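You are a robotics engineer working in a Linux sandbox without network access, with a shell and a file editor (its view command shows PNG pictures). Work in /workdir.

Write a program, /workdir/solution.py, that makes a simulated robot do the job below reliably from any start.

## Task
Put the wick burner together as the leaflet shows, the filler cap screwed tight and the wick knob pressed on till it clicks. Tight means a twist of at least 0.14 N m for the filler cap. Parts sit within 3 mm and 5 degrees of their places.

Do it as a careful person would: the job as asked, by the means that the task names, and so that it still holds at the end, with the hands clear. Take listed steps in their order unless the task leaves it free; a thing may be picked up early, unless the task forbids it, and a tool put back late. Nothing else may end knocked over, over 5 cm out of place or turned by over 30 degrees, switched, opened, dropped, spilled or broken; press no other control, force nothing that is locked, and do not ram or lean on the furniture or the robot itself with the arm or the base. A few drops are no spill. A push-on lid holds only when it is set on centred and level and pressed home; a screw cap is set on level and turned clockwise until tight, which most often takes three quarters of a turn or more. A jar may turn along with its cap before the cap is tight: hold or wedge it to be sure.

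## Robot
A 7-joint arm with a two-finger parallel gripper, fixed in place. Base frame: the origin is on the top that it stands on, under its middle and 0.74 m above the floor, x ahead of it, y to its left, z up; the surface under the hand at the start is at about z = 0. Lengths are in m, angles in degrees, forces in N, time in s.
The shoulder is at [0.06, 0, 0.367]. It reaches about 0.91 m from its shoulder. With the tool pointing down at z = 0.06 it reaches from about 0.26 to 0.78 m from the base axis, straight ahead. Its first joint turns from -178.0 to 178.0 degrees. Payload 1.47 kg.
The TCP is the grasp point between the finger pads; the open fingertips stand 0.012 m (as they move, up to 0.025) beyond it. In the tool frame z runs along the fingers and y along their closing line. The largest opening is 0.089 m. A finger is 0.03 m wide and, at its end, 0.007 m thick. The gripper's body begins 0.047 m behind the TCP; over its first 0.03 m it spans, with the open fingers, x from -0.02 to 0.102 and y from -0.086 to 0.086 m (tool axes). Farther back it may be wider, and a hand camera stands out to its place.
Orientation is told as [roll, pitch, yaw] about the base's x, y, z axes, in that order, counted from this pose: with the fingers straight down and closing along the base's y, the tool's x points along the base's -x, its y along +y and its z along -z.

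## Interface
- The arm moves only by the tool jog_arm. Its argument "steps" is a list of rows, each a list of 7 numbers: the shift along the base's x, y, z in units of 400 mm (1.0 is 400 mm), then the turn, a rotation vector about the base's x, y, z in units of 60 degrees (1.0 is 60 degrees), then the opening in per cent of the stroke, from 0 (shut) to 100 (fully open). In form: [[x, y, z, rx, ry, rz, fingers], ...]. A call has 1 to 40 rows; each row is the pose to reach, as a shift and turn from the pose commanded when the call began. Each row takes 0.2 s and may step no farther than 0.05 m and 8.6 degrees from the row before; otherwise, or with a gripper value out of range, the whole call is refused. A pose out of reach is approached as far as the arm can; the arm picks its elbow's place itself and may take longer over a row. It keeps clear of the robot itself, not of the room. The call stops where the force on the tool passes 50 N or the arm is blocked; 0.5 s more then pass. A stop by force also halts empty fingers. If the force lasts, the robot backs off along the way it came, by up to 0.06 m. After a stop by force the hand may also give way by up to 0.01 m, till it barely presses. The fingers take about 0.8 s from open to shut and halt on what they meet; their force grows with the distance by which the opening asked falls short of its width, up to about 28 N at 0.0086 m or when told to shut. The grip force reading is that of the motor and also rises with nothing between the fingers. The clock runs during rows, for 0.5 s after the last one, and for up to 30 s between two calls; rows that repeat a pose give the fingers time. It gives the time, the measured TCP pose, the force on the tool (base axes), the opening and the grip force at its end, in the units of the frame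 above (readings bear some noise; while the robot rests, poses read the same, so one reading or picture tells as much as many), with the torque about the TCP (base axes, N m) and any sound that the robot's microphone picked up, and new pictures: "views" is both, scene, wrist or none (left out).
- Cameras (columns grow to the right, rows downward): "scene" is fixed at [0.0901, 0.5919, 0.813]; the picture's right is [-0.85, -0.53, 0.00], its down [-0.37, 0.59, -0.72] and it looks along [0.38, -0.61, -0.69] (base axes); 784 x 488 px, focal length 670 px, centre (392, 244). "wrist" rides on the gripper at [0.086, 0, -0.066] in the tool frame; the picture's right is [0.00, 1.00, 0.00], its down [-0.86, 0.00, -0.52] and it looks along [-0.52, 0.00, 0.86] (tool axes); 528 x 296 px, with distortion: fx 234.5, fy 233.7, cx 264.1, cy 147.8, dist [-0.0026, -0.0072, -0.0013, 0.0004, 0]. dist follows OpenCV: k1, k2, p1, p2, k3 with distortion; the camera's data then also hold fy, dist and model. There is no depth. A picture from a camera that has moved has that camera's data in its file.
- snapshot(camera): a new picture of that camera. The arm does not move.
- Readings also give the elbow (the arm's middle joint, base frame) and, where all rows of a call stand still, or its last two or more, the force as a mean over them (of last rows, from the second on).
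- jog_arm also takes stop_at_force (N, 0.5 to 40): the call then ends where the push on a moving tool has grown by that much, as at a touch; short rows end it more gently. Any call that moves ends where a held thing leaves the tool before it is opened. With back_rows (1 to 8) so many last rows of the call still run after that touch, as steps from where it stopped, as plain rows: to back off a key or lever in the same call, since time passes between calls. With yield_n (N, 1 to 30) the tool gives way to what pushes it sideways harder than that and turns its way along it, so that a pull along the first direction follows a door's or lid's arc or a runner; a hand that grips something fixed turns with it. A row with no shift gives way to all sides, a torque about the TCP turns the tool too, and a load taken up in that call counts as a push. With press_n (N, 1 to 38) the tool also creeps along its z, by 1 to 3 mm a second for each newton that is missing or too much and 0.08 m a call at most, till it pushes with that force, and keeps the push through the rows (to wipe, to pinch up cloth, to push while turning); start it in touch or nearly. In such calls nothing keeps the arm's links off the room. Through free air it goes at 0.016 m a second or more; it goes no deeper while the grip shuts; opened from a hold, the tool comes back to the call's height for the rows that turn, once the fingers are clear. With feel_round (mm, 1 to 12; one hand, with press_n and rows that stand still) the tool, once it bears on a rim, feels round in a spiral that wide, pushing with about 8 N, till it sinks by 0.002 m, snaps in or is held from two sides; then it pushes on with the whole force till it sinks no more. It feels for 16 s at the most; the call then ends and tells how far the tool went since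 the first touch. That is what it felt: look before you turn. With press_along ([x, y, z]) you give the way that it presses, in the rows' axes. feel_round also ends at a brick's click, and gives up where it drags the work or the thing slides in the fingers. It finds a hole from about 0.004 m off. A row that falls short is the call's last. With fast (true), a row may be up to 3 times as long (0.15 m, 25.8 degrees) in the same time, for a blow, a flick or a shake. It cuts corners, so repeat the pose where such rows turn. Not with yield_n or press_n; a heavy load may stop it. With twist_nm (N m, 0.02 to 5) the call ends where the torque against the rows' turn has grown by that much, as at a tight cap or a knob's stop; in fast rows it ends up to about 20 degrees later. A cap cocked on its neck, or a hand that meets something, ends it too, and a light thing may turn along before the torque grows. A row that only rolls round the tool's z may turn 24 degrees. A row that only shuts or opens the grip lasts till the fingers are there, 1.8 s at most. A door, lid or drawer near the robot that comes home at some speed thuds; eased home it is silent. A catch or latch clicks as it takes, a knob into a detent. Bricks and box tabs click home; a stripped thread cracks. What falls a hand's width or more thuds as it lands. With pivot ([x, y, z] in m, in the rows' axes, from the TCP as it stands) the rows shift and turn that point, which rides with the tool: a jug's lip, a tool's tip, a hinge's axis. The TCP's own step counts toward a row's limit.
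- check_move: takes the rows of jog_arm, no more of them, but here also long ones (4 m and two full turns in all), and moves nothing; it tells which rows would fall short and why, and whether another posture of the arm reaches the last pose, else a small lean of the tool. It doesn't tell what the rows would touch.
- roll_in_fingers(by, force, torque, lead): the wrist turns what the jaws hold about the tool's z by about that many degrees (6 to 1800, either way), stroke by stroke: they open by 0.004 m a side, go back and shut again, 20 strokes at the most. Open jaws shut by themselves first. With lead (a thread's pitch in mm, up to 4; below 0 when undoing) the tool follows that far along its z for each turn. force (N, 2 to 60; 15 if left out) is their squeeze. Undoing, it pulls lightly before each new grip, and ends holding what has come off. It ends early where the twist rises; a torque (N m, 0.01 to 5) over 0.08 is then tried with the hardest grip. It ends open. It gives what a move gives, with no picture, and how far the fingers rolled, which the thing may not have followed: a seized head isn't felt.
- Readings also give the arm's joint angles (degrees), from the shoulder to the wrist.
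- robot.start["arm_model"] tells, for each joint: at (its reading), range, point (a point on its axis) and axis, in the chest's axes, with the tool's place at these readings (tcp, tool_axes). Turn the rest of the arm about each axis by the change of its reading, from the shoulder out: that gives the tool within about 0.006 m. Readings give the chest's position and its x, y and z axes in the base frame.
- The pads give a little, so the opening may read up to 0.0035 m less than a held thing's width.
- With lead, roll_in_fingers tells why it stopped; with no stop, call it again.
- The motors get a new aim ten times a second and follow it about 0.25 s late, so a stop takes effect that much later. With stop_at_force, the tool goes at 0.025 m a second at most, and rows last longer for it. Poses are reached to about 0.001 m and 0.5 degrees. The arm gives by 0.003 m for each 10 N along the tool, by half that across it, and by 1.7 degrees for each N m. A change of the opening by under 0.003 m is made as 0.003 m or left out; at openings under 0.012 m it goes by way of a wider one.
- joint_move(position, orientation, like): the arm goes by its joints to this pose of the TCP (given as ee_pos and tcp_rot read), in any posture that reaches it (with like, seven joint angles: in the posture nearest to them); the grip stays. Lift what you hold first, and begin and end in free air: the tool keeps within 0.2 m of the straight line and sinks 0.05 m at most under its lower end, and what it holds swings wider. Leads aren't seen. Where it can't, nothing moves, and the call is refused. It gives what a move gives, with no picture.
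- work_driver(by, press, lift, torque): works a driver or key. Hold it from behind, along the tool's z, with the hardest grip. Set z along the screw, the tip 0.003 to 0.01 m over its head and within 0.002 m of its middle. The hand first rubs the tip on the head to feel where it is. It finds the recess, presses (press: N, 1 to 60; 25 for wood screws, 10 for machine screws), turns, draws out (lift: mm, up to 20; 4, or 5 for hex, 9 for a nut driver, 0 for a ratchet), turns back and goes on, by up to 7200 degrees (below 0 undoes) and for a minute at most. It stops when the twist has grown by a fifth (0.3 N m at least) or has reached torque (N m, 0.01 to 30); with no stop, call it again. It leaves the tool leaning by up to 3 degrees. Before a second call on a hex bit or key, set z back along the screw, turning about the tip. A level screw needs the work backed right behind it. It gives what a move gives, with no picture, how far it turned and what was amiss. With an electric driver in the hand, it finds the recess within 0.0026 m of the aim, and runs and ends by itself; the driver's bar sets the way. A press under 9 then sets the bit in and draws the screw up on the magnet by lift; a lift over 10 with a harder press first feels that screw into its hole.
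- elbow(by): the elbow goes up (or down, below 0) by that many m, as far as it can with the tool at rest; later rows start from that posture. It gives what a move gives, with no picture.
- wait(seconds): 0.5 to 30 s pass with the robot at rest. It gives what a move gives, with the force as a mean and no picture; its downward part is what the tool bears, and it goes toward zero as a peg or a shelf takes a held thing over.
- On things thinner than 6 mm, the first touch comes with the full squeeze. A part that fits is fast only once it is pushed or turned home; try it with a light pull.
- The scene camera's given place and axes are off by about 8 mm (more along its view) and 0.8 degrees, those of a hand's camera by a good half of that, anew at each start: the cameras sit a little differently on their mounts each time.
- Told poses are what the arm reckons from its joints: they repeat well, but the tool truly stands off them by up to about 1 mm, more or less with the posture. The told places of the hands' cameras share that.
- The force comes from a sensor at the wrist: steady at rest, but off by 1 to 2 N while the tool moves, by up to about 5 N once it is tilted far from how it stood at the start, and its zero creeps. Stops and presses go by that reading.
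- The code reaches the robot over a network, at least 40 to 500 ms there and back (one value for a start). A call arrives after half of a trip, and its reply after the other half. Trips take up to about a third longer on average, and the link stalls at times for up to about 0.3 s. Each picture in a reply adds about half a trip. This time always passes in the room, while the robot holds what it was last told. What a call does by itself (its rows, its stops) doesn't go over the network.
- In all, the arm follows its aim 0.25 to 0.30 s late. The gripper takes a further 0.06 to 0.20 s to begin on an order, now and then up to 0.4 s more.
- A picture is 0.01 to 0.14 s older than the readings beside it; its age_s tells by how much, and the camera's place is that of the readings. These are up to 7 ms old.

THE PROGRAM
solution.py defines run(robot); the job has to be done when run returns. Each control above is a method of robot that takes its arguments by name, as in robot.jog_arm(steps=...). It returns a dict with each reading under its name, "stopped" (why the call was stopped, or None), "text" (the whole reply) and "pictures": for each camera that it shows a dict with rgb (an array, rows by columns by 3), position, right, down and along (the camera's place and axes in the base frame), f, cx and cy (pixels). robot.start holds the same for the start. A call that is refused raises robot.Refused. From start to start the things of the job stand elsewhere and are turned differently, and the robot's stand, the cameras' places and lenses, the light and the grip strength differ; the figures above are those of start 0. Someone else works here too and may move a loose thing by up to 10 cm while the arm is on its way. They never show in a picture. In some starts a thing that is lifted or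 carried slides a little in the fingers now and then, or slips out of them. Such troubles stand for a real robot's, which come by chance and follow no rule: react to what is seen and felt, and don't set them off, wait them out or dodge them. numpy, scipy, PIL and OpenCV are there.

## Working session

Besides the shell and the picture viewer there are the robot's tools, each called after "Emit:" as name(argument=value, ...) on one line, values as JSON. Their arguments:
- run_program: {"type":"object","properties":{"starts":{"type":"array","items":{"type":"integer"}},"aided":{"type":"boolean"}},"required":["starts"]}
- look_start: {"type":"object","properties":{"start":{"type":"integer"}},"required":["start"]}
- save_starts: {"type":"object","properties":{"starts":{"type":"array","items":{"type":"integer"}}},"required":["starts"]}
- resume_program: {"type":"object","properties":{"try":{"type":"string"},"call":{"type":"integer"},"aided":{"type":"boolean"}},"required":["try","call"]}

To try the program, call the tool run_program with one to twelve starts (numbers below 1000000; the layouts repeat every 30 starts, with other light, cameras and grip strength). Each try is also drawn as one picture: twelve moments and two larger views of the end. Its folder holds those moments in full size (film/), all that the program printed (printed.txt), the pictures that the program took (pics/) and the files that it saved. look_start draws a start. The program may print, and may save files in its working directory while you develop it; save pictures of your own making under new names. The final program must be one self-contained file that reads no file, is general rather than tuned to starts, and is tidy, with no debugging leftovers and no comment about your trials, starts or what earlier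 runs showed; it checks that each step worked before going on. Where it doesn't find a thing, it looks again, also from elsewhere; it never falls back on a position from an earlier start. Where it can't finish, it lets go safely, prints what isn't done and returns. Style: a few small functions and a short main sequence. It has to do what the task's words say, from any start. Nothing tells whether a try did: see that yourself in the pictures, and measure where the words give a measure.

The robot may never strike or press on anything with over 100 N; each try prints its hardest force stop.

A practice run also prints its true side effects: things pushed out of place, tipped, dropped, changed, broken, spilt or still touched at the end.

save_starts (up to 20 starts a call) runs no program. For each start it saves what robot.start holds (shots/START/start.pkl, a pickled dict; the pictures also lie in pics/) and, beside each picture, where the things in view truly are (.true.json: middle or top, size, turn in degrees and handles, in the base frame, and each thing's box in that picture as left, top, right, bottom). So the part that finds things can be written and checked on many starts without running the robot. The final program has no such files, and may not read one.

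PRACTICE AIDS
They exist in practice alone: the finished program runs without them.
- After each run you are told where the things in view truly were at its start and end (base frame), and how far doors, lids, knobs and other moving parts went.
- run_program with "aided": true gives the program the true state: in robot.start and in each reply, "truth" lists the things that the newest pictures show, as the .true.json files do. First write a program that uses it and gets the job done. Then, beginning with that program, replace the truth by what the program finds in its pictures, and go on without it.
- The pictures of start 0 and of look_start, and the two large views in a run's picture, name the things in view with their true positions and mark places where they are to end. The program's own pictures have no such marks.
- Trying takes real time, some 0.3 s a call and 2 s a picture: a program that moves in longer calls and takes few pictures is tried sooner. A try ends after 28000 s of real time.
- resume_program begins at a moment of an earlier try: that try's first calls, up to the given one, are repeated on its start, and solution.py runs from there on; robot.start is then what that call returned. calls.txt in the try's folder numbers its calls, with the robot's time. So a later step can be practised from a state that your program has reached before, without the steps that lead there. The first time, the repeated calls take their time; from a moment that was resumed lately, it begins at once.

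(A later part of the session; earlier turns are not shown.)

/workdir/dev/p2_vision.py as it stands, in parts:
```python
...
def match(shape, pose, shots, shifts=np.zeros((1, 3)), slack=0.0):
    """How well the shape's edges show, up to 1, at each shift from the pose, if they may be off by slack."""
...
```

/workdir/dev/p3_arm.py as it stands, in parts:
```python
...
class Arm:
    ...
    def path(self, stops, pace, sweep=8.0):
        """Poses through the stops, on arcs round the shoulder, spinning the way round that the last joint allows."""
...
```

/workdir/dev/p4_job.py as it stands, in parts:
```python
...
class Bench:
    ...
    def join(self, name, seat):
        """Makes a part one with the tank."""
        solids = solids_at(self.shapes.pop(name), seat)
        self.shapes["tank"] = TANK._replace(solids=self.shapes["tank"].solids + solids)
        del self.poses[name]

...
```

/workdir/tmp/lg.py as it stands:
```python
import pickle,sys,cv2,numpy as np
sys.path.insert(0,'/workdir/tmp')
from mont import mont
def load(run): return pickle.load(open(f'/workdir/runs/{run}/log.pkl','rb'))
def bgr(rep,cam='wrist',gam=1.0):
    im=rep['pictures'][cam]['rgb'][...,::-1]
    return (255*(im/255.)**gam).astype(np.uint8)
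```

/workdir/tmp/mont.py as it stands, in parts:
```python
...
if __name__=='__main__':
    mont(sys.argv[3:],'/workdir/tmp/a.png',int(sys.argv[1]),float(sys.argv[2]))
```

Emit:
run_program(starts=[62,77,89,76,70,87,69,75,82,78,67,61], aided=true)

```text
start 62: the program ran to its end; ended at 1096 s after 623 calls; force stops 0; side effects: none; picture: runs/025_start62/film.png
truly, at the start (base frame, m): stove tank middle [0.494, -0.067, 0.086], turned -179.0 degrees; stove wick middle [0.332, 0.104, 0.025], turned -174.0 degrees; stove wick middle [0.296, 0.1, 0.025], turned -174.0 degrees; stove wick middle [0.26, 0.097, 0.025], turned -174.0 degrees; stove wick middle [0.335, 0.068, 0.025], turned -174.0 degrees; stove wick middle [0.3, 0.064, 0.025], turned -174.0 degrees; stove wick middle [0.264, 0.061, 0.025], turned -174.0 degrees; narrow burner sleeve middle [0.688, -0.011, 0.036], turned -160.0 degrees; flame spreader middle [0.745, 0.086, 0.012], turned -161.0 degrees; wide burner sleeve middle [0.669, -0.136, 0.039], turned 175.0 degrees; wind shield middle [0.305, -0.114, 0.049], turned -177.0 degrees; pan support middle [0.854, -0.159, 0.013], turned -152.0 degrees; filler cap middle [0.856, 0.023, 0.009], turned -178.0 degrees; wick knob middle [0.208, -0.084, 0.011], turned -171.0 degrees; wick holder middle [0.298, 0.082, 0.011], turned -174.0 degrees
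truly, at the end (base frame, m): stove tank middle [0.493, -0.068, 0.086], turned -178.0 degrees; stove wick middle [0.476, -0.04, 0.081], turned 156.0 degrees; stove wick middle [0.478, -0.097, 0.081], turned -92.0 degrees; stove wick middle [0.511, -0.096, 0.081], turned -163.0 degrees; stove wick middle [0.526, -0.067, 0.081], turned 83.0 degrees; stove wick middle [0.509, -0.039, 0.081], turned 26.0 degrees; narrow burner sleeve middle [0.494, -0.068, 0.094], turned -171.0 degrees; flame spreader middle [0.494, -0.068, 0.135], turned 131.0 degrees; wide burner sleeve middle [0.493, -0.069, 0.097], turned 174.0 degrees; wind shield middle [0.494, -0.068, 0.101], turned 109.0 degrees; pan support middle [0.494, -0.074, 0.173], turned -179.0 degrees; filler cap middle [0.42, -0.113, 0.062], turned 165.0 degrees; wick knob middle [0.491, 0.018, 0.069], turned -2.0 degrees; wick holder middle [0.298, 0.082, 0.011], turned -174.0 degrees; leaflet middle [0.735, -0.299, 0.133], turned 144.0 degrees
flame spreader: it slipped out of the fingers

start 77: the program ran to its end; ended at 1003 s after 611 calls; force stops 0; side effects: none; picture: runs/025_start77/film.png
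truly, at the start (base frame, m): stove tank middle [0.494, -0.041, 0.086], turned 177.0 degrees; stove wick middle [0.336, 0.069, 0.025], turned -175.0 degrees; stove wick middle [0.3, 0.066, 0.025], turned -175.0 degrees; stove wick middle [0.264, 0.063, 0.025], turned -175.0 degrees; stove wick middle [0.339, 0.033, 0.025], turned -175.0 degrees; stove wick middle [0.303, 0.03, 0.025], turned -175.0 degrees; stove wick middle [0.267, 0.027, 0.025], turned -175.0 degrees; narrow burner sleeve middle [0.668, -0.024, 0.036], turned 168.0 degrees; flame spreader middle [0.722, 0.081, 0.012], turned 174.0 degrees; wide burner sleeve middle [0.67, -0.126, 0.039], turned -177.0 degrees; wind shield middle [0.265, -0.136, 0.049], turned 158.0 degrees; pan support middle [0.88, -0.158, 0.013], turned -149.0 degrees; filler cap middle [0.792, 0.033, 0.009], turned 153.0 degrees; wick knob middle [0.149, -0.036, 0.011], turned -177.0 degrees; leaflet middle [0.438, -0.402, 0.133], turned -171.0 degrees
truly, at the end (base frame, m): stove tank middle [0.494, -0.041, 0.086], turned 176.0 degrees; stove wick middle [0.479, -0.011, 0.081], turned 160.0 degrees; stove wick middle [0.476, -0.068, 0.081], turned -99.0 degrees; stove wick middle [0.509, -0.07, 0.081], turned 174.0 degrees; stove wick middle [0.527, -0.043, 0.081], turned 31.0 degrees; stove wick middle [0.513, -0.013, 0.081], turned -56.0 degrees; narrow burner sleeve middle [0.494, -0.04, 0.094], turned -148.0 degrees; flame spreader middle [0.494, -0.041, 0.135], turned 162.0 degrees; wide burner sleeve middle [0.493, -0.041, 0.097], turned 165.0 degrees; wind shield middle [0.494, -0.041, 0.101], turned -85.0 degrees; pan support middle [0.5, -0.038, 0.173], turned -64.0 degrees; wick knob middle [0.5, 0.045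, 0.069], turned -120.0 degrees; wick holder middle [0.301, 0.048, 0.011], turned -175.0 degrees
wick knob: the fingers do not get round it
wick knob: the fingers do not get round it

start 89: the program ran to its end; ended at 412 s after 236 calls; force stops 0; side effects: none; picture: runs/025_start89/film.png
truly, at the start (base frame, m): stove tank middle [0.3, -0.393, 0.086], turned 132.0 degrees; stove wick middle [0.258, -0.207, 0.025], turned 124.0 degrees; stove wick middle [0.238, -0.177, 0.025], turned 124.0 degrees; stove wick middle [0.218, -0.147, 0.025], turned 124.0 degrees; stove wick middle [0.229, -0.227, 0.025], turned 124.0 degrees; stove wick middle [0.208, -0.197, 0.025], turned 124.0 degrees; stove wick middle [0.188, -0.168, 0.025], turned 124.0 degrees; narrow burner sleeve middle [0.432, -0.521, 0.036], turned 153.0 degrees; flame spreader middle [0.568, -0.496, 0.012], turned 130.0 degrees; wide burner sleeve middle [0.33, -0.624, 0.039], turned 153.0 degrees; wind shield middle [0.125, -0.287, 0.049], turned 133.0 degrees; pan support middle [0.456, -0.734, 0.013], turned 138.0 degrees; filler cap middle [0.614, -0.621, 0.009], turned 148.0 degrees; wick knob middle [0.078, -0.15, 0.011], turned 145.0 degrees; leaflet middle [-0.053, -0.422, 0.133], turned 138.0 degrees; wick holder middle [0.223, -0.187, 0.011], turned 124.0 degrees
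truly, at the end (base frame, m): stove tank middle [0.295, -0.393, 0.086], turned 135.0 degrees; stove wick middle [0.303, -0.362, 0.081], turned 120.0 degrees; stove wick middle [0.271, -0.37, 0.081], turned 110.0 degrees; stove wick middle [0.263, -0.402, 0.081], turned -130.0 degrees; stove wick middle [0.229, -0.227, 0.025], turned 124.0 degrees; stove wick middle [0.208, -0.197, 0.025], turned 124.0 degrees; stove wick middle [0.188, -0.168, 0.025], turned 124.0 degrees; narrow burner sleeve middle [0.432, -0.521, 0.036], turned 153.0 degrees; flame spreader middle [0.568, -0.496, 0.012], turned 130.0 degrees; wide burner sleeve middle [0.33, -0.624, 0.039], turned 153.0 degrees; wind shield middle [0.125, -0.287, 0.049], turned 133.0 degrees; pan support middle [0.456, -0.734, 0.013], turned 138.0 degrees; filler cap middle [0.614, -0.621, 0.009], turned 148.0 degrees; wick knob middle [0.078, -0.15, 0.011], turned 145.0 degrees; wick holder middle [0.223, -0.187, 0.011], turned 124.0 degrees; leaflet middle [-0.053, -0.422, 0.133], turned 138.0 degrees
wick 4: the fingers do not get round it
wick 4: it is not where it was
wick 4: it is not where it was
wick 4: it is not where it was
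wick 4: it is not where it was
wick 4: it is not where it was
Not done: wick 4, wick 5, wick 6, filler cap, wick knob, narrow sleeve, wide sleeve, flame spreader, wind shield, pan support (the wick 4 could not be fitted)

start 76: the program ran to its end; ended at 993 s after 585 calls; force stops 0; side effects: none; picture: runs/025_start76/film.png
truly, at the start (base frame, m): stove tank middle [0.501, -0.061, 0.086], turned 177.0 degrees; stove wick middle [0.346, 0.043, 0.025], turned 157.0 degrees; stove wick middle [0.313, 0.057, 0.025], turned 157.0 degrees; stove wick middle [0.28, 0.071, 0.025], turned 157.0 degrees; stove wick middle [0.332, 0.01, 0.025], turned 157.0 degrees; stove wick middle [0.299, 0.024, 0.025], turned 157.0 degrees; stove wick middle [0.266, 0.038, 0.025], turned 157.0 degrees; narrow burner sleeve middle [0.661, 0.01, 0.036], turned -172.0 degrees; flame spreader middle [0.755, 0.087, 0.012], turned -159.0 degrees; wide burner sleeve middle [0.684, -0.09, 0.039], turned 176.0 degrees; wind shield middle [0.267, -0.186, 0.049], turned 172.0 degrees; pan support middle [0.751, -0.258, 0.013], turned 169.0 degrees; filler cap middle [0.889, -0.027, 0.009], turned 171.0 degrees; wick knob middle [0.272, -0.069, 0.011], turned -158.0 degrees; wick holder middle [0.306, 0.041, 0.011], turned 157.0 degrees
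truly, at the end (base frame, m): stove tank middle [0.498, -0.063, 0.086], turned 177.0 degrees; stove wick middle [0.483, -0.034, 0.081], turned 131.0 degrees; stove wick middle [0.48, -0.091, 0.081], turned -111.0 degrees; stove wick middle [0.513, -0.092, 0.081], turned 177.0 degrees; stove wick middle [0.531, -0.065, 0.081], turned 2.0 degrees; stove wick middle [0.516, -0.036, 0.081], turned 7.0 degrees; narrow burner sleeve middle [0.498, -0.063, 0.094], turned -151.0 degrees; flame spreader middle [0.499, -0.063, 0.135], turned 179.0 degrees; wide burner sleeve middle [0.498, -0.062, 0.097], turned 153.0 degrees; wind shield middle [0.499, -0.063, 0.101], turned -69.0 degrees; pan support middle [0.498, -0.07, 0.173], turned 176.0 degrees; filler cap middle [0.421, -0.102, 0.062], turned 53.0 degrees; wick knob middle [0.503, 0.023, 0.069], turned 165.0 degrees; wick holder middle [0.306, 0.04, 0.011], turned 157.0 degrees; leaflet middle [0.395, -0.408, 0.133], turned 180.0 degrees
filler cap: it slipped out of the fingers
pan support: the tank is not where it was

start 70: the program ran to its end; ended at 1431 s after 838 calls; force stops 0; side effects: none; picture: runs/025_start70/film.png
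truly, at the start (base frame, m): stove tank middle [0.493, -0.059, 0.086], turned 175.0 degrees; stove wick middle [0.31, 0.078, 0.025], turned -157.0 degrees; stove wick middle [0.277, 0.063, 0.025], turned -157.0 degrees; stove wick middle [0.244, 0.049, 0.025], turned -157.0 degrees; stove wick middle [0.325, 0.045, 0.025], turned -157.0 degrees; stove wick middle [0.292, 0.03, 0.025], turned -157.0 degrees; stove wick middle [0.259, 0.016, 0.025], turned -157.0 degrees; narrow burner sleeve middle [0.67, 0.086, 0.036], turned 170.0 degrees; flame spreader middle [0.771, 0.009, 0.012], turned 154.0 degrees; wide burner sleeve middle [0.679, -0.109, 0.039], turned 168.0 degrees; wind shield middle [0.295, -0.157, 0.049], turned -173.0 degrees; pan support middle [0.862, -0.163, 0.013], turned -178.0 degrees; filler cap middle [0.889, 0.027, 0.009], turned -179.0 degrees; wick knob middle [0.157, -0.081, 0.011], turned 177.0 degrees; wick holder middle [0.285, 0.047, 0.011], turned -157.0 degrees
truly, at the end (base frame, m): stove tank middle [0.493, -0.059, 0.086], turned 175.0 degrees; stove wick middle [0.479, -0.029, 0.081], turned 153.0 degrees; stove wick middle [0.475, -0.086, 0.081], turned -47.0 degrees; stove wick middle [0.507, -0.088, 0.081], turned -153.0 degrees; stove wick middle [0.526, -0.061, 0.081], turned 65.0 degrees; stove wick middle [0.512, -0.032, 0.081], turned 57.0 degrees; narrow burner sleeve middle [0.67, 0.086, 0.036], turned 170.0 degrees; flame spreader middle [0.563, 0.092, 0.012], turned 168.0 degrees; wide burner sleeve middle [0.691, -0.018, 0.039], turned 168.0 degrees; wind shield middle [0.295, -0.157, 0.049], turned -173.0 degrees; pan support middle [0.668, -0.272, 0.013], turned -150.0 degrees; filler cap middle [0.961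, -0.011, 0.009], turned 179.0 degrees; wick knob middle [0.157, -0.081, 0.011], turned 177.0 degrees; wick holder middle [0.284, 0.047, 0.011], turned -157.0 degrees
filler cap: the grip missed
filler cap: there is no good grip
filler cap: there is no good grip
filler cap: there is no good grip
filler cap: there is no good grip
filler cap: there is no good grip
Not done: filler cap, wick knob, narrow sleeve, wide sleeve, flame spreader, wind shield, pan support (the filler cap could not be fitted)

start 87: the program ran to its end; ended at 1089 s after 616 calls; force stops 0; side effects: none; picture: runs/025_start87/film.png
truly, at the start (base frame, m): stove tank middle [0.494, 0.059, 0.086], turned -176.0 degrees; stove wick middle [0.31, 0.147, 0.025], turned -155.0 degrees; stove wick middle [0.277, 0.132, 0.025], turned -155.0 degrees; stove wick middle [0.245, 0.116, 0.025], turned -155.0 degrees; stove wick middle [0.325, 0.114, 0.025], turned -155.0 degrees; stove wick middle [0.293, 0.099, 0.025], turned -155.0 degrees; stove wick middle [0.26, 0.084, 0.025], turned -155.0 degrees; narrow burner sleeve middle [0.68, 0.182, 0.036], turned -150.0 degrees; flame spreader middle [0.76, 0.094, 0.012], turned -176.0 degrees; wide burner sleeve middle [0.717, -0.003, 0.039], turned -178.0 degrees; wind shield middle [0.27, -0.048, 0.049], turned -174.0 degrees; pan support middle [0.889, -0.078, 0.013], turned 152.0 degrees; filler cap middle [0.869, 0.166, 0.009], turned -150.0 degrees; wick knob middle [0.276, 0.205, 0.011], turned 177.0 degrees; leaflet middle [0.462, -0.242, 0.133], turned -178.0 degrees; wick holder middle [0.285, 0.115, 0.011], turned -155.0 degrees
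truly, at the end (base frame, m): stove tank middle [0.494, 0.059, 0.086], turned -176.0 degrees; stove wick middle [0.476, 0.087, 0.081], turned 153.0 degrees; stove wick middle [0.48, 0.03, 0.081], turned -101.0 degrees; stove wick middle [0.513, 0.032, 0.081], turned -151.0 degrees; stove wick middle [0.528, 0.061, 0.081], turned 59.0 degrees; stove wick middle [0.509, 0.089, 0.081], turned -30.0 degrees; narrow burner sleeve middle [0.495, 0.059, 0.094], turned -153.0 degrees; flame spreader middle [0.495, 0.06, 0.135], turned 173.0 degrees; wide burner sleeve middle [0.495, 0.059, 0.097], turned -165.0 degrees; wind shield middle [0.493, 0.06, 0.101], turned -165.0 degrees; pan support middle [0.495, 0.052, 0.173], turned -176.0 degrees; wick knob middle [0.489, 0.145, 0.069], turned 148.0 degrees; wick holder middle [0.285, 0.115, 0.011], turned -155.0 degrees; leaflet middle [0.462, -0.242, 0.133], turned -178.0 degrees
pan support: the tank is not where it was
pan support: it does not go down to its seat

start 69: the program ran to its end; ended at 1007 s after 590 calls; force stops 0; side effects: none; picture: runs/025_start69/film.png
truly, at the start (base frame, m): stove tank middle [0.496, -0.108, 0.086], turned 174.0 degrees; stove wick middle [0.339, 0.014, 0.025], turned 174.0 degrees; stove wick middle [0.303, 0.017, 0.025], turned 174.0 degrees; stove wick middle [0.267, 0.021, 0.025], turned 174.0 degrees; stove wick middle [0.335, -0.022, 0.025], turned 174.0 degrees; stove wick middle [0.299, -0.019, 0.025], turned 174.0 degrees; stove wick middle [0.263, -0.015, 0.025], turned 174.0 degrees; narrow burner sleeve middle [0.546, 0.075, 0.036], turned -148.0 degrees; flame spreader middle [0.644, 0.1, 0.012], turned -174.0 degrees; wide burner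 sleeve middle [0.678, -0.098, 0.039], turned 177.0 degrees; wind shield middle [0.267, -0.157, 0.049], turned 170.0 degrees; pan support middle [0.837, -0.227, 0.013], turned 171.0 degrees; filler cap middle [0.755, 0.113, 0.009], turned -175.0 degrees; wick knob middle [0.153, -0.032, 0.011], turned -176.0 degrees; leaflet middle [0.361, -0.38, 0.133], turned 173.0 degrees; wick holder middle [0.301, -0.001, 0.011], turned 174.0 degrees
truly, at the end (base frame, m): stove tank middle [0.497, -0.108, 0.086], turned 174.0 degrees; stove wick middle [0.484, -0.078, 0.081], turned 153.0 degrees; stove wick middle [0.478, -0.135, 0.081], turned -91.0 degrees; stove wick middle [0.51, -0.138, 0.081], turned -172.0 degrees; stove wick middle [0.53, -0.112, 0.081], turned 17.0 degrees; stove wick middle [0.516, -0.081, 0.081], turned 21.0 degrees; narrow burner sleeve middle [0.497, -0.109, 0.094], turned -161.0 degrees; flame spreader middle [0.498, -0.108, 0.135], turned 157.0 degrees; wide burner sleeve middle [0.498, -0.109, 0.097], turned 151.0 degrees; wind shield middle [0.496, -0.109, 0.101], turned -168.0 degrees; pan support middle [0.496, -0.115, 0.173], turned 174.0 degrees; filler cap middle [0.418, -0.143, 0.062], turned 19.0 degrees; wick knob middle [0.506, -0.023, 0.069], turned -124.0 degrees; wick holder middle [0.301, -0.001, 0.011], turned 174.0 degrees; leaflet middle [0.361, -0.38, 0.133], turned 173.0 degrees

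start 75: the program ran to its end; ended at 985 s after 514 calls; force stops 0; side effects: ws inner is still touched; picture: runs/025_start75/film.png
truly, at the start (base frame, m): stove tank middle [0.516, -0.029, 0.086], turned -179.0 degrees; stove wick middle [0.318, 0.085, 0.025], turned -179.0 degrees; stove wick middle [0.282, 0.084, 0.025], turned -179.0 degrees; stove wick middle [0.246, 0.083, 0.025], turned -179.0 degrees; stove wick middle [0.318, 0.049, 0.025], turned -179.0 degrees; stove wick middle [0.282, 0.048, 0.025], turned -179.0 degrees; stove wick middle [0.246, 0.047, 0.025], turned -179.0 degrees; narrow burner sleeve middle [0.665, -0.025, 0.036], turned -179.0 degrees; flame spreader middle [0.709, 0.087, 0.012], turned -169.0 degrees; wide burner sleeve middle [0.691, -0.132, 0.039], turned 179.0 degrees; wind shield middle [0.256, -0.156, 0.049], turned 163.0 degrees; pan support middle [0.853, -0.18, 0.013], turned -169.0 degrees; filler cap middle [0.828, 0.066, 0.009], turned 172.0 degrees; wick knob middle [0.157, 0.028, 0.011], turned -160.0 degrees; leaflet middle [0.466, -0.382, 0.133], turned -176.0 degrees
truly, at the end (base frame, m): stove tank middle [0.516, -0.029, 0.086], turned -179.0 degrees; stove wick middle [0.499, 0.0, 0.081], turned 154.0 degrees; stove wick middle [0.482, -0.03, 0.081], turned 148.0 degrees; stove wick middle [0.499, -0.058, 0.081], turned -84.0 degrees; stove wick middle [0.533, -0.058, 0.081], turned -167.0 degrees; stove wick middle [0.549, -0.029, 0.081], turned 16.0 degrees; stove wick middle [0.532, 0.0, 0.081], turned -47.0 degrees; narrow burner sleeve middle [0.517, -0.033, 0.151], turned -172.0 degrees; flame spreader middle [0.709, 0.087, 0.012], turned -169.0 degrees; wide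 burner sleeve middle [0.691, -0.132, 0.039], turned 179.0 degrees; wind shield middle [0.256, -0.156, 0.049], turned 163.0 degrees; pan support middle [0.853, -0.18, 0.013], turned -169.0 degrees; filler cap middle [0.442, -0.073, 0.062], turned 33.0 degrees; wick knob middle [0.515, 0.057, 0.069], turned -58.0 degrees; wick holder middle [0.282, 0.066, 0.011], turned -179.0 degrees; leaflet middle [0.466, -0.382, 0.133], turned -176.0 degrees
narrow sleeve: it does not go down to its seat
narrow sleeve: it does not go down to its seat
narrow sleeve: it does not go down to its seat
narrow sleeve: it does not go down to its seat
narrow sleeve: it does not go down to its seat
narrow sleeve: it does not go down to its seat
Not done: narrow sleeve, wide sleeve, flame spreader, wind shield, pan support (the narrow sleeve could not be fitted)

start 82: the program ran to its end; ended at 675 s after 354 calls; force stops 1, the hardest at 50 N; side effects: ws shield is still touched; picture: runs/025_start82/film.png
truly, at the start (base frame, m): stove tank middle [0.375, 0.323, 0.086], turned -135.0 degrees; stove wick middle [0.179, 0.264, 0.025], turned -101.0 degrees; stove wick middle [0.172, 0.228, 0.025], turned -101.0 degrees; stove wick middle [0.165, 0.193, 0.025], turned -101.0 degrees; stove wick middle [0.214, 0.257, 0.025], turned -101.0 degrees; stove wick middle [0.207, 0.222, 0.025], turned -101.0 degrees; stove wick middle [0.2, 0.186, 0.025], turned -101.0 degrees; narrow burner sleeve middle [0.496, 0.457, 0.036], turned -156.0 degrees; flame spreader middle [0.607, 0.41, 0.012], turned -148.0 degrees; wide burner sleeve middle [0.582, 0.276, 0.039], turned -140.0 degrees; wind shield middle [0.282, 0.093, 0.049], turned -150.0 degrees; pan support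 middle [0.762, 0.446, 0.013], turned -141.0 degrees; filler cap middle [0.477, 0.573, 0.009], turned -156.0 degrees; wick knob middle [0.173, 0.024, 0.011], turned -174.0 degrees; wick holder middle [0.189, 0.225, 0.011], turned -101.0 degrees
truly, at the end (base frame, m): stove tank middle [0.374, 0.321, 0.086], turned -134.0 degrees; stove wick middle [0.341, 0.329, 0.081], turned -135.0 degrees; stove wick middle [0.351, 0.297, 0.081], turned -122.0 degrees; stove wick middle [0.383, 0.29, 0.081], turned 5.0 degrees; stove wick middle [0.406, 0.313, 0.081], turned -81.0 degrees; stove wick middle [0.397, 0.345, 0.081], turned -94.0 degrees; stove wick middle [0.365, 0.353, 0.081], turned 32.0 degrees; narrow burner sleeve middle [0.496, 0.457, 0.036], turned -156.0 degrees; flame spreader middle [0.607, 0.41, 0.012], turned -148.0 degrees; wide burner sleeve middle [0.582, 0.276, 0.039], turned -140.0 degrees; wind shield middle [0.282, 0.093, 0.429], turned -150.0 degrees; pan support middle [0.762, 0.446, 0.013], turned -141.0 degrees; filler cap middle [0.353, 0.237, 0.066], turned 107.0 degrees; wick knob middle [0.173, 0.024, 0.011], turned -174.0 degrees
filler cap: stopped in row 1: the force on the tool passed its limit at 50 N (the readings are from after the stop); the commanded pose is now the measured one
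filler cap: the hand cannot get there
filler cap: the hand cannot get there
filler cap: the hand cannot get there
filler cap: the hand cannot get there
filler cap: the hand cannot get there
Not done: filler cap, wick knob, narrow sleeve, wide sleeve, flame spreader, wind shield, pan support (the filler cap could not be fitted)

start 78: the program ran to its end; ended at 1252 s after 656 calls; force stops 0; side effects: none; picture: runs/025_start78/film.png
truly, at the start (base frame, m): stove tank middle [0.503, -0.095, 0.086], turned -180.0 degrees; stove wick middle [0.318, 0.054, 0.025], turned -165.0 degrees; stove wick middle [0.284, 0.045, 0.025], turned -165.0 degrees; stove wick middle [0.249, 0.036, 0.025], turned -165.0 degrees; stove wick middle [0.328, 0.019, 0.025], turned -165.0 degrees; stove wick middle [0.293, 0.01, 0.025], turned -165.0 degrees; stove wick middle [0.258, 0.001, 0.025], turned -165.0 degrees; narrow burner sleeve middle [0.677, 0.016, 0.036], turned 167.0 degrees; flame spreader middle [0.792, -0.065, 0.012], turned -162.0 degrees; wide burner sleeve middle [0.681, -0.081, 0.039], turned 178.0 degrees; wind shield middle [0.282, -0.117, 0.049], turned -177.0 degrees; pan support middle [0.786, -0.257, 0.013], turned -172.0 degrees; filler cap middle [0.828, 0.009, 0.009], turned -146.0 degrees; wick knob middle [0.173, -0.11, 0.011], turned 147.0 degrees; wick holder middle [0.288, 0.027, 0.011], turned -165.0 degrees; leaflet middle [0.271, -0.335, 0.133], turned -175.0 degrees
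truly, at the end (base frame, m): stove tank middle [0.503, -0.095, 0.086], turned 180.0 degrees; stove wick middle [0.487, -0.066, 0.081], turned 174.0 degrees; stove wick middle [0.487, -0.123, 0.081], turned -65.0 degrees; stove wick middle [0.52, -0.123, 0.081], turned -132.0 degrees; stove wick middle [0.536, -0.095, 0.081], turned 45.0 degrees; stove wick middle [0.52, -0.066, 0.081], turned 15.0 degrees; narrow burner sleeve middle [0.503, -0.095, 0.094], turned -150.0 degrees; flame spreader middle [0.504, -0.095, 0.135], turned -161.0 degrees; wide burner sleeve middle [0.504, -0.094, 0.097], turned 171.0 degrees; wind shield middle [0.504, -0.094, 0.101], turned -163.0 degrees; pan support middle [0.503, -0.101, 0.173], turned 179.0 degrees; filler cap middle [0.429, -0.137, 0.062], turned 58.0 degrees; wick knob middle [0.503, -0.009, 0.069], turned 73.0 degrees; wick holder middle [0.288, 0.028, 0.011], turned -165.0 degrees; leaflet middle [0.272, -0.339, 0.133], turned -177.0 degrees
wick 6: the fingers do not get round it
wick 6: the fingers do not get round it
wick knob: it slipped out of the fingers

start 67: the program ran to its end; ended at 1344 s after 614 calls; force stops 0; side effects: none; picture: runs/025_start67/film.png
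truly, at the start (base frame, m): stove tank middle [0.507, -0.041, 0.086], turned -172.0 degrees; stove wick middle [0.33, 0.038, 0.025], turned -170.0 degrees; stove wick middle [0.294, 0.032, 0.025], turned -170.0 degrees; stove wick middle [0.259, 0.026, 0.025], turned -170.0 degrees; stove wick middle [0.336, 0.002, 0.025], turned -170.0 degrees; stove wick middle [0.3, -0.004, 0.025], turned -170.0 degrees; stove wick middle [0.265, -0.01, 0.025], turned -170.0 degrees; narrow burner sleeve middle [0.701, 0.009, 0.036], turned -175.0 degrees; flame spreader middle [0.708, 0.084, 0.012], turned -175.0 degrees; wide burner sleeve middle [0.697, -0.1, 0.039], turned -173.0 degrees; wind shield middle [0.286, -0.158, 0.049], turned -173.0 degrees; pan support middle [0.864, -0.231, 0.013], turned -165.0 degrees; filler cap middle [0.841, -0.091, 0.009], turned -141.0 degrees; wick knob middle [0.179, -0.107, 0.011], turned 158.0 degrees; leaflet middle [0.362, -0.375, 0.133], turned 173.0 degrees; wick holder middle [0.297, 0.014, 0.011], turned -170.0 degrees
truly, at the end (base frame, m): stove tank middle [0.506, -0.041, 0.086], turned -172.0 degrees; stove wick middle [0.487, -0.016, 0.081], turned 176.0 degrees; stove wick middle [0.494, -0.071, 0.081], turned -64.0 degrees; stove wick middle [0.527, -0.068, 0.081], turned -154.0 degrees; stove wick middle [0.539, -0.037, 0.081], turned 38.0 degrees; stove wick middle [0.519, -0.011, 0.081], turned 49.0 degrees; narrow burner sleeve middle [0.506, -0.042, 0.094], turned -167.0 degrees; flame spreader middle [0.507, -0.042, 0.135], turned 178.0 degrees; wide burner sleeve middle [0.506, -0.042, 0.097], turned -173.0 degrees; wind shield middle [0.505, -0.042, 0.101], turned 126.0 degrees; pan support middle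 [0.512, -0.037, 0.173], turned -52.0 degrees; filler cap middle [0.438, -0.094, 0.062], turned -155.0 degrees; wick knob middle [0.495, 0.044, 0.069], turned -179.0 degrees; wick holder middle [0.297, 0.014, 0.011], turned -170.0 degrees; leaflet middle [0.362, -0.375, 0.133], turned 173.0 degrees
pan support: the tank is not where it was

start 61: the program ran to its end; ended at 829 s after 471 calls; force stops 0; side effects: ws shield is still touched; picture: runs/025_start61/film.png
truly, at the start (base frame, m): stove tank middle [0.513, -0.093, 0.086], turned 179.0 degrees; stove wick middle [0.327, 0.056, 0.025], turned -176.0 degrees; stove wick middle [0.291, 0.054, 0.025], turned -176.0 degrees; stove wick middle [0.256, 0.051, 0.025], turned -176.0 degrees; stove wick middle [0.33, 0.021, 0.025], turned -176.0 degrees; stove wick middle [0.294, 0.018, 0.025], turned -176.0 degrees; stove wick middle [0.258, 0.015, 0.025], turned -176.0 degrees; narrow burner sleeve middle [0.571, 0.087, 0.036], turned -163.0 degrees; flame spreader middle [0.705, 0.091, 0.012], turned -155.0 degrees; wide burner sleeve middle [0.681, -0.085, 0.039], turned -179.0 degrees; wind shield middle [0.285, -0.168, 0.049], turned 179.0 degrees; pan support middle [0.857, -0.179, 0.013], turned 151.0 degrees; filler cap middle [0.731, 0.002, 0.009], turned -176.0 degrees; wick knob middle [0.233, -0.064, 0.011], turned -158.0 degrees; leaflet middle [0.464, -0.418, 0.133], turned 179.0 degrees
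truly, at the end (base frame, m): stove tank middle [0.512, -0.093, 0.086], turned 179.0 degrees; stove wick middle [0.496, -0.065, 0.081], turned 163.0 degrees; stove wick middle [0.479, -0.093, 0.081], turned 160.0 degrees; stove wick middle [0.495, -0.122, 0.081], turned -87.0 degrees; stove wick middle [0.528, -0.122, 0.081], turned -147.0 degrees; stove wick middle [0.545, -0.094, 0.081], turned 38.0 degrees; stove wick middle [0.529, -0.065, 0.081], turned 43.0 degrees; narrow burner sleeve middle [0.571, 0.087, 0.036], turned -163.0 degrees; flame spreader middle [0.705, 0.091, 0.012], turned -155.0 degrees; wide burner sleeve middle [0.681, -0.085, 0.039], turned -179.0 degrees; wind shield middle [0.139, -0.44, 0.105], turned 175.0 degrees; pan support middle [0.864, -0.099, 0.013], turned 148.0 degrees; filler cap middle [0.437, -0.135, 0.062], turned 175.0 degrees; wick knob middle [0.107, -0.348, 0.012], turned 9.0 degrees
wick knob: it slipped out of the fingers
wick knob: it does not stand on the table
wick knob: it does not stand on the table
wick knob: it does not stand on the table
wick knob: it does not stand on the table
wick knob: it does not stand on the table
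Not done: wick knob, narrow sleeve, wide sleeve, flame spreader, wind shield, pan support (the wick knob could not be fitted)
```

```bash
cd /workdir
for s in 62 76 78 61; do echo "== $s"; grep -B7 -A3 "TROUBLE.*slipped" runs/025_start$s/notes.txt | cut -c1-230; done
```

```text
== 62
#506 t912 ===== flame spreader
#510 t920 chose #0 of 14 twist 97 lean 0 room 20.0 posture [47. 54. 79.] [  6.  47.  16.  54. -11.  80. -92.]
#511 t920 flame spreader above 0.63 [0.745 0.086 0.   ] true-est [-0.3 -0.3  0. ] tilt 0 yaw -161.0 [ 0.   0.  88.8] 
#514 t927 chose #0 of 171 twist 2 lean 0 room 20.0 posture [69. 57. 54.] [ 8. 60. -1. 60.  1. 60. -2.]
#515 t927 flame spreader look 0.66 [0.746 0.086 0.   ] true-est [-0.6  0.3  0. ] tilt 0 yaw -161.0 [ 0.  0. 86.] 
#518 t932 gap 0.0196 [0.4, 0.0, -0.1]
#520 t934    ! ['stopped in row 1: the held thing left the tool; the commanded pose is now the measured one']
#520 t934 TROUBLE flame spreader it slipped out of the fingers
#521 t934 flame spreader trouble [0.746 0.086 0.   ] true-est [-7.6 -3.7  0. ] tilt 0 yaw -164.0 [ 0.  0. 86.] 
#526 t946 chose #0 of 14 twist -99 lean 0 room 20.0 posture [45. 56. 78.] [  6.  46. -10.  55.   8.  79.  96.]
#527 t946 flame spreader above 0.64 [0.74  0.081 0.   ] true-est [-1.7  1.1  0. ] tilt 0 yaw -164.0 [ 0.   0.  86.4] 
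== 76
#261 t476 foot above seat 1.2 [-0.3, -0.2, -0.1]
#266 t488 chose #0 of 25 twist -7 lean 0 room 20.0 posture [32. 79. 70.] [-17.  33. -21.  78.  12.  71.   0.]
#267 t488 filler cap above 0.68 [ 0.522 -0.271  0.   ] true-est [0.8 0.1 0. ] tilt 0 yaw 151.0 [ 0.  0. 60.] 
#270 t495 chose #0 of 156 twist 90 lean 0 room 15.1 posture [ 43. 111.  26.] [-25.  32.  -5. 113.   5.  35. -94.]
#271 t495 filler cap look 0.73 [ 0.522 -0.27   0.   ] true-est [ 0.6 -0.7  0. ] tilt 0 yaw 151.0 [ 0.  0. 60.] 
#274 t500 gap 0.0308 [-0.3, 0.4, 0.4]
#276 t502    ! ['stopped in row 1: the held thing left the tool; the commanded pose is now the measured one']
#276 t502 TROUBLE filler cap it slipped out of the fingers
#277 t502 filler cap trouble [ 0.522 -0.27   0.   ] true-est [ 1.6 -1.7  0. ] tilt 0 yaw 150.0 [ 0.  0. 60.] 
#282 t513 chose #0 of 25 twist 46 lean 0 room 20.0 posture [25. 89. 66.] [-20.  25.  -4.  89.   2.  66. -47.]
#283 t513 filler cap above 0.77 [ 0.524 -0.273  0.   ] true-est [0.5 1.4 0. ] tilt 0 yaw 150.0 [ 0.   0.  61.5] 
== 78
#386 t762 chose #0 of 20 twist -11 lean 0 room 20.0 posture [-25. 147.  59.] [-29. -25.  -2. 147.  -1.  59.  12.]
#387 t762 wind shield above 0.78 [ 0.282 -0.118  0.   ] true-est [0.1 1.  0. ] tilt 0 yaw -177.0 [ 0.  0. 92.] 
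#387 t762 check wick knob 0.42 [0.0003 0.0297 0.     0.     0.     0.0001]
#389 t767 chose #0 of 294 twist 3 lean -8 room 20.0 posture [ -5. 167.  26.] [-33. -24.  -9. 164.  -5.  48.   1.]
#390 t767 wind shield look 0.80 [ 0.282 -0.117  0.   ] true-est [-0.2 -0.2  0. ] tilt 0 yaw -177.0 [ 0.   0.  91.2] 
#393 t774 gap 0.0048 [-0.9, 0.2, -0.2]
#394 t775    ! ['stopped in row 4: the held thing left the tool; the commanded pose is now the measured one']
#394 t775 TROUBLE wick knob it slipped out of the fingers
#395 t775 wick knob trouble [ 0.066 -0.098  0.   ] true-est [107.4 -12.    0. ] tilt 0 yaw 147.0 [ 0.   0.  90.4] 
#400 t790 chose #0 of 14 twist 8 lean 0 room 20.0 posture [-66. 167.  79.] [-24. -85. -37. 164. -38.  99.  38.]
#401 t790 wick knob above 0.43 [ 0.173 -0.108  0.   ] true-est [-0.  -2.1  0. ] tilt 0 yaw 147.0 [ 0.   0.  92.3] 
== 61
#341 t624 wick knob look 0.44 [ 0.233 -0.065  0.   ] true-est [-0.2  1.1  0. ] tilt 0 yaw -158.0 [ 0.   0.  86.4] 
#344 t630 gap 0.0261 [0.4, 0.2, 0.6]
#347 t633 wick knob lifted by grip [ 0.254 -0.044  0.08 ] true-est [0.6 0.9 0.5] tilt 0 yaw -158.0 [-0.5  0.1 86.5] 
#351 t646 chose #0 of 231 twist -0 lean -22 room 18.7 posture [ 32. 129.  41.] [-55.  26. -25. 123.  13.  56. -10.]
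#351 t646 aside at [  0.1242  -0.3542   0.       0.       0.     320.    ]
#352 t646 wick knob aside by grip [ 0.13  -0.383  0.08 ] true-est [-0.1 -0.7  0.2] tilt 0 yaw 76.0 [ -0.1   0.  -39.7] 
#353 t650    ! ['stopped in row 17: the held thing left the tool; the commanded pose is now the measured one']
#353 t650 TROUBLE wick knob it slipped out of the fingers
#354 t650 wick knob trouble [ 0.233 -0.065  0.   ] true-est [-126.2 -282.9   -2. ] tilt 78 yaw 9.0 [ 0.   0.  86.4] 
#359 t662 chose #0 of 17 twist 49 lean 0 room 20.0 posture [-51. 162.  69.] [ -1. -51.  -0. 162.  -0.  69. -49.]
#360 t662 wick knob above 0.20 [0.232 0.02  0.   ] true-est [-125.5 -368.    -2. ] tilt 78 yaw 9.0 [ 0.   0.  86.4] 
```

```bash
cd /workdir && python - <<'EOF'
import re,glob
# slides: change of true-est between lifted / hover / close
for f in sorted(glob.glob('runs/025_*/notes.txt')):
    out=[]
    for l in open(f):
        m=re.match(r'#(\d+) t\d+ (.*?) (lifted|hover|close|aside) by grip .*true-est \[(.*?)\] tilt (\S+)',l)
        if m and '(old)' not in l and 'support' not in l:
            v=[float(x) for x in m[4].split()]
            if max(map(abs,v[:2]))>2.8 or abs(v[2])>2.5 or float(m[5])>4: out.append('#%s %s %s %s t%s'%(m[1],m[2],m[3][0],v,m[5]))
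    print(f[9:16],' | '.join(out)[:900])
EOF
```

```text
start61 #438 wind shield a [2.8, 10.0, -10.8] t21 | #445 wind shield a [-2.5, 1.8, -13.9] t4 | #452 wind shield a [-3.2, 2.2, -12.4] t4 | #460 wind shield a [10.2, 4.6, -15.0] t17 | #467 wind shield a [-1.2, 4.4, -23.8] t5
start62 
start67 
start69 #484 wide sleeve c [0.1, -0.1, -2.7] t1 | #540 wind shield h [-0.2, -0.1, -6.9] t2 | #542 wind shield c [-0.8, 0.8, -5.5] t1
start70 
start75 #429 narrow sleeve h [-0.2, 0.7, -7.2] t0 | #431 narrow sleeve c [0.3, 0.4, -7.4] t0 | #443 narrow sleeve h [-0.3, 0.7, -7.7] t1 | #445 narrow sleeve c [-0.2, 1.3, -7.0] t1 | #458 narrow sleeve h [-0.2, 1.4, -6.8] t1 | #460 narrow sleeve c [0.2, 1.1, -6.9] t1 | #473 narrow sleeve h [-0.0, 0.8, -6.0] t1 | #475 narrow sleeve c [-0.0, 0.1, -6.0] t1 | #490 narrow sleeve h [0.6, 1.3, -5.9] t0 | #492 narrow sleeve c [0.5, 1.1, -5.5] t1 | #506 narrow sleeve h [1.2, 1.1, -5.5] t1 | #508 narrow sleeve c [0.7, 0.9, -5.4] t1
start76 
start77 
start78 
start82 
start87 
start89 
```

```bash
cd /workdir && cat tmp/mont.py; cat > tmp/pv.py <<'EOF'
# usage: pv.py run:call[,call..] ...  -> montage of wrist pictures
import sys; sys.path.insert(0,'/workdir/tmp')
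from lg import *
ims=[]
for a in sys.argv[1:]:
    run,cs=a.split(':'); L=load(run)
    for c in cs.split(','):
        t,r=min([(t,r) for t,r in L if isinstance(r,dict) and 'call' in r],key=lambda e:abs(e[1]['call']-int(c)))
        im=bgr(r,gam=.75).copy(); cv2.putText(im,'%s #%d %s'%(run[9:],r['call'],t),(3,12),0,.45,(0,255,255),1); ims.append(im)
n=3 if len(ims)>4 or len(ims)==3 else 2
while len(ims)%n: ims.append(ims[0]*0)
cv2.imwrite('/workdir/tmp/a.png',np.vstack([np.hstack(ims[k:k+n]) for k in range(0,len(ims),n)]))
EOF
python tmp/pv.py 025_start61:347,352,354 025_start62:515,521 025_start78:395; grep -E "^#35[0-5] " runs/025_start61/moves.txt | cut -c1-330; grep -E "^#(519|520) " runs/025_start62/moves.txt | cut -c1-200;  grep -E "^#(275|276) " runs/025_start76/moves.txt | cut -c1-200; grep -E "^#(393|394) " runs/025_start78/moves.txt | cut -c1-200
```

```text
import cv2,sys,numpy as np
def mont(files,out,cols=2,sc=1.5,crop=None):
    ims=[]
    for f in files:
        im=cv2.imread(f) if isinstance(f,str) else f
        if crop: im=im[crop[1]:crop[3],crop[0]:crop[2]]
        im=cv2.resize(im,None,fx=sc,fy=sc,interpolation=cv2.INTER_CUBIC)
        if isinstance(f,str): cv2.putText(im,f.split('/')[-1][:-4],(3,14),0,0.5,(0,255,255),1)
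        ims.append(im)
    h=max(i.shape[0] for i in ims); w=max(i.shape[1] for i in ims)
    ims=[cv2.copyMakeBorder(i,0,h-i.shape[0],0,w-i.shape[1],0) for i in ims]
    while len(ims)%cols: ims.append(np.zeros_like(ims[0]))
    cv2.imwrite(out,np.vstack([np.hstack(ims[i:i+cols]) for i in range(0,len(ims),cols)]))
if __name__=='__main__':
    mont(sys.argv[3:],'/workdir/tmp/a.png',int(sys.argv[1]),float(sys.argv[2]))
#350 jog_ t=643 [0.1412, -0.4568, 0.3006] [-0.1, -21.8, 100.1] F [0.5, -0.1, 0.0] T [0.0, 0.08, 0.05] gap 0.0261 27.5 J [-54.5, 20.4, -29.9, 96.1, 8.3, 88.0, -6.8]  
#351 jog_ t=646 [0.131, -0.3881, 0.1129] [0.0, -21.8, 100.3] F [-0.2, 0.1, 0.1] T [-0.03, -0.03, 0.01] gap 0.0261 27.7 J [-55.1, 25.7, -25.1, 123.4, 12.7, 56.0, -9.5]  
#353 jog_ t=650 [0.1268, -0.3681, 0.0557] [0.0, -21.8, 100.2] F [0.1, 0.3, 0.4] T [-0.07, 0.01, 0.03] gap 0.0 22.9 J [-56.4, 31.7, -22.5, 127.1, 16.9, 46.8, -12.4] {'stop_at_force': 4} ['stopped in row 17: the held thing left the tool; the commanded pose is now the measured one']
#355 jog_ t=653 [0.1304, -0.3902, 0.1161] [0.0, -21.8, 100.3] F [-0.1, 0.4, 0.0] T [-0.05, -0.01, 0.02] gap 0.0 23.2 J [-54.9, 25.6, -25.5, 122.9, 12.6, 56.5, -9.6]  
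#519 jog_ t=934 [0.7456, 0.0855, 0.0706] [0.1, -0.1, -173.9] F [0.6, -0.1, -0.4] T [0.01, 0.11, 0.0] gap 0.0152 1.7 J [7.8, 64.9, -1.2, 59.0, 1.2, 56.2, 0.5]  
#520 jog_ t=934 [0.7459, 0.0855, 0.0756] [0.1, 0.1, -173.9] F [0.2, 0.0, -0.1] T [0.01, 0.04, -0.01] gap 0.0 22.8 J [7.8, 64.3, -1.2, 59.2, 1.2, 56.4, 0.5]  ['stopped in row 1: the held thing left the
#275 jog_ t=502 [0.5224, -0.2704, 0.0573] [-0.1, -0.4, -119.8] F [0.2, 0.2, -0.3] T [-0.02, 0.0, -0.01] gap 0.0283 1.7 J [-24.3, 38.7, -5.9, 111.8, 6.7, 30.0, -94.9]  
#276 jog_ t=502 [0.5222, -0.2704, 0.0635] [-0.2, -0.3, -119.8] F [0.1, 0.3, -0.5] T [-0.04, 0.01, -0.01] gap 0.0 22.2 J [-24.3, 37.8, -6.0, 112.0, 6.5, 30.7, -94.8]  ['stopped in row 1: the held thing
#393 jog_ t=774 [0.2463, -0.1644, 0.1076] [0.2, -7.8, 141.1] F [-0.9, 0.2, -0.2] T [-0.09, -0.05, -0.01] gap 0.0048 27.2 J [-31.8, -5.2, -10.0, 167.0, -3.3, 26.0, 0.2]  
#394 jog_ t=775 [0.2468, -0.1638, 0.1378] [-0.1, -8.1, 141.1] F [-0.9, 0.0, -0.2] T [0.02, -0.12, -0.01] gap 0.0 22.5 J [-32.3, -13.2, -9.8, 166.4, -4.5, 34.8, 1.0]  ['stopped in row 4: the held thing
```

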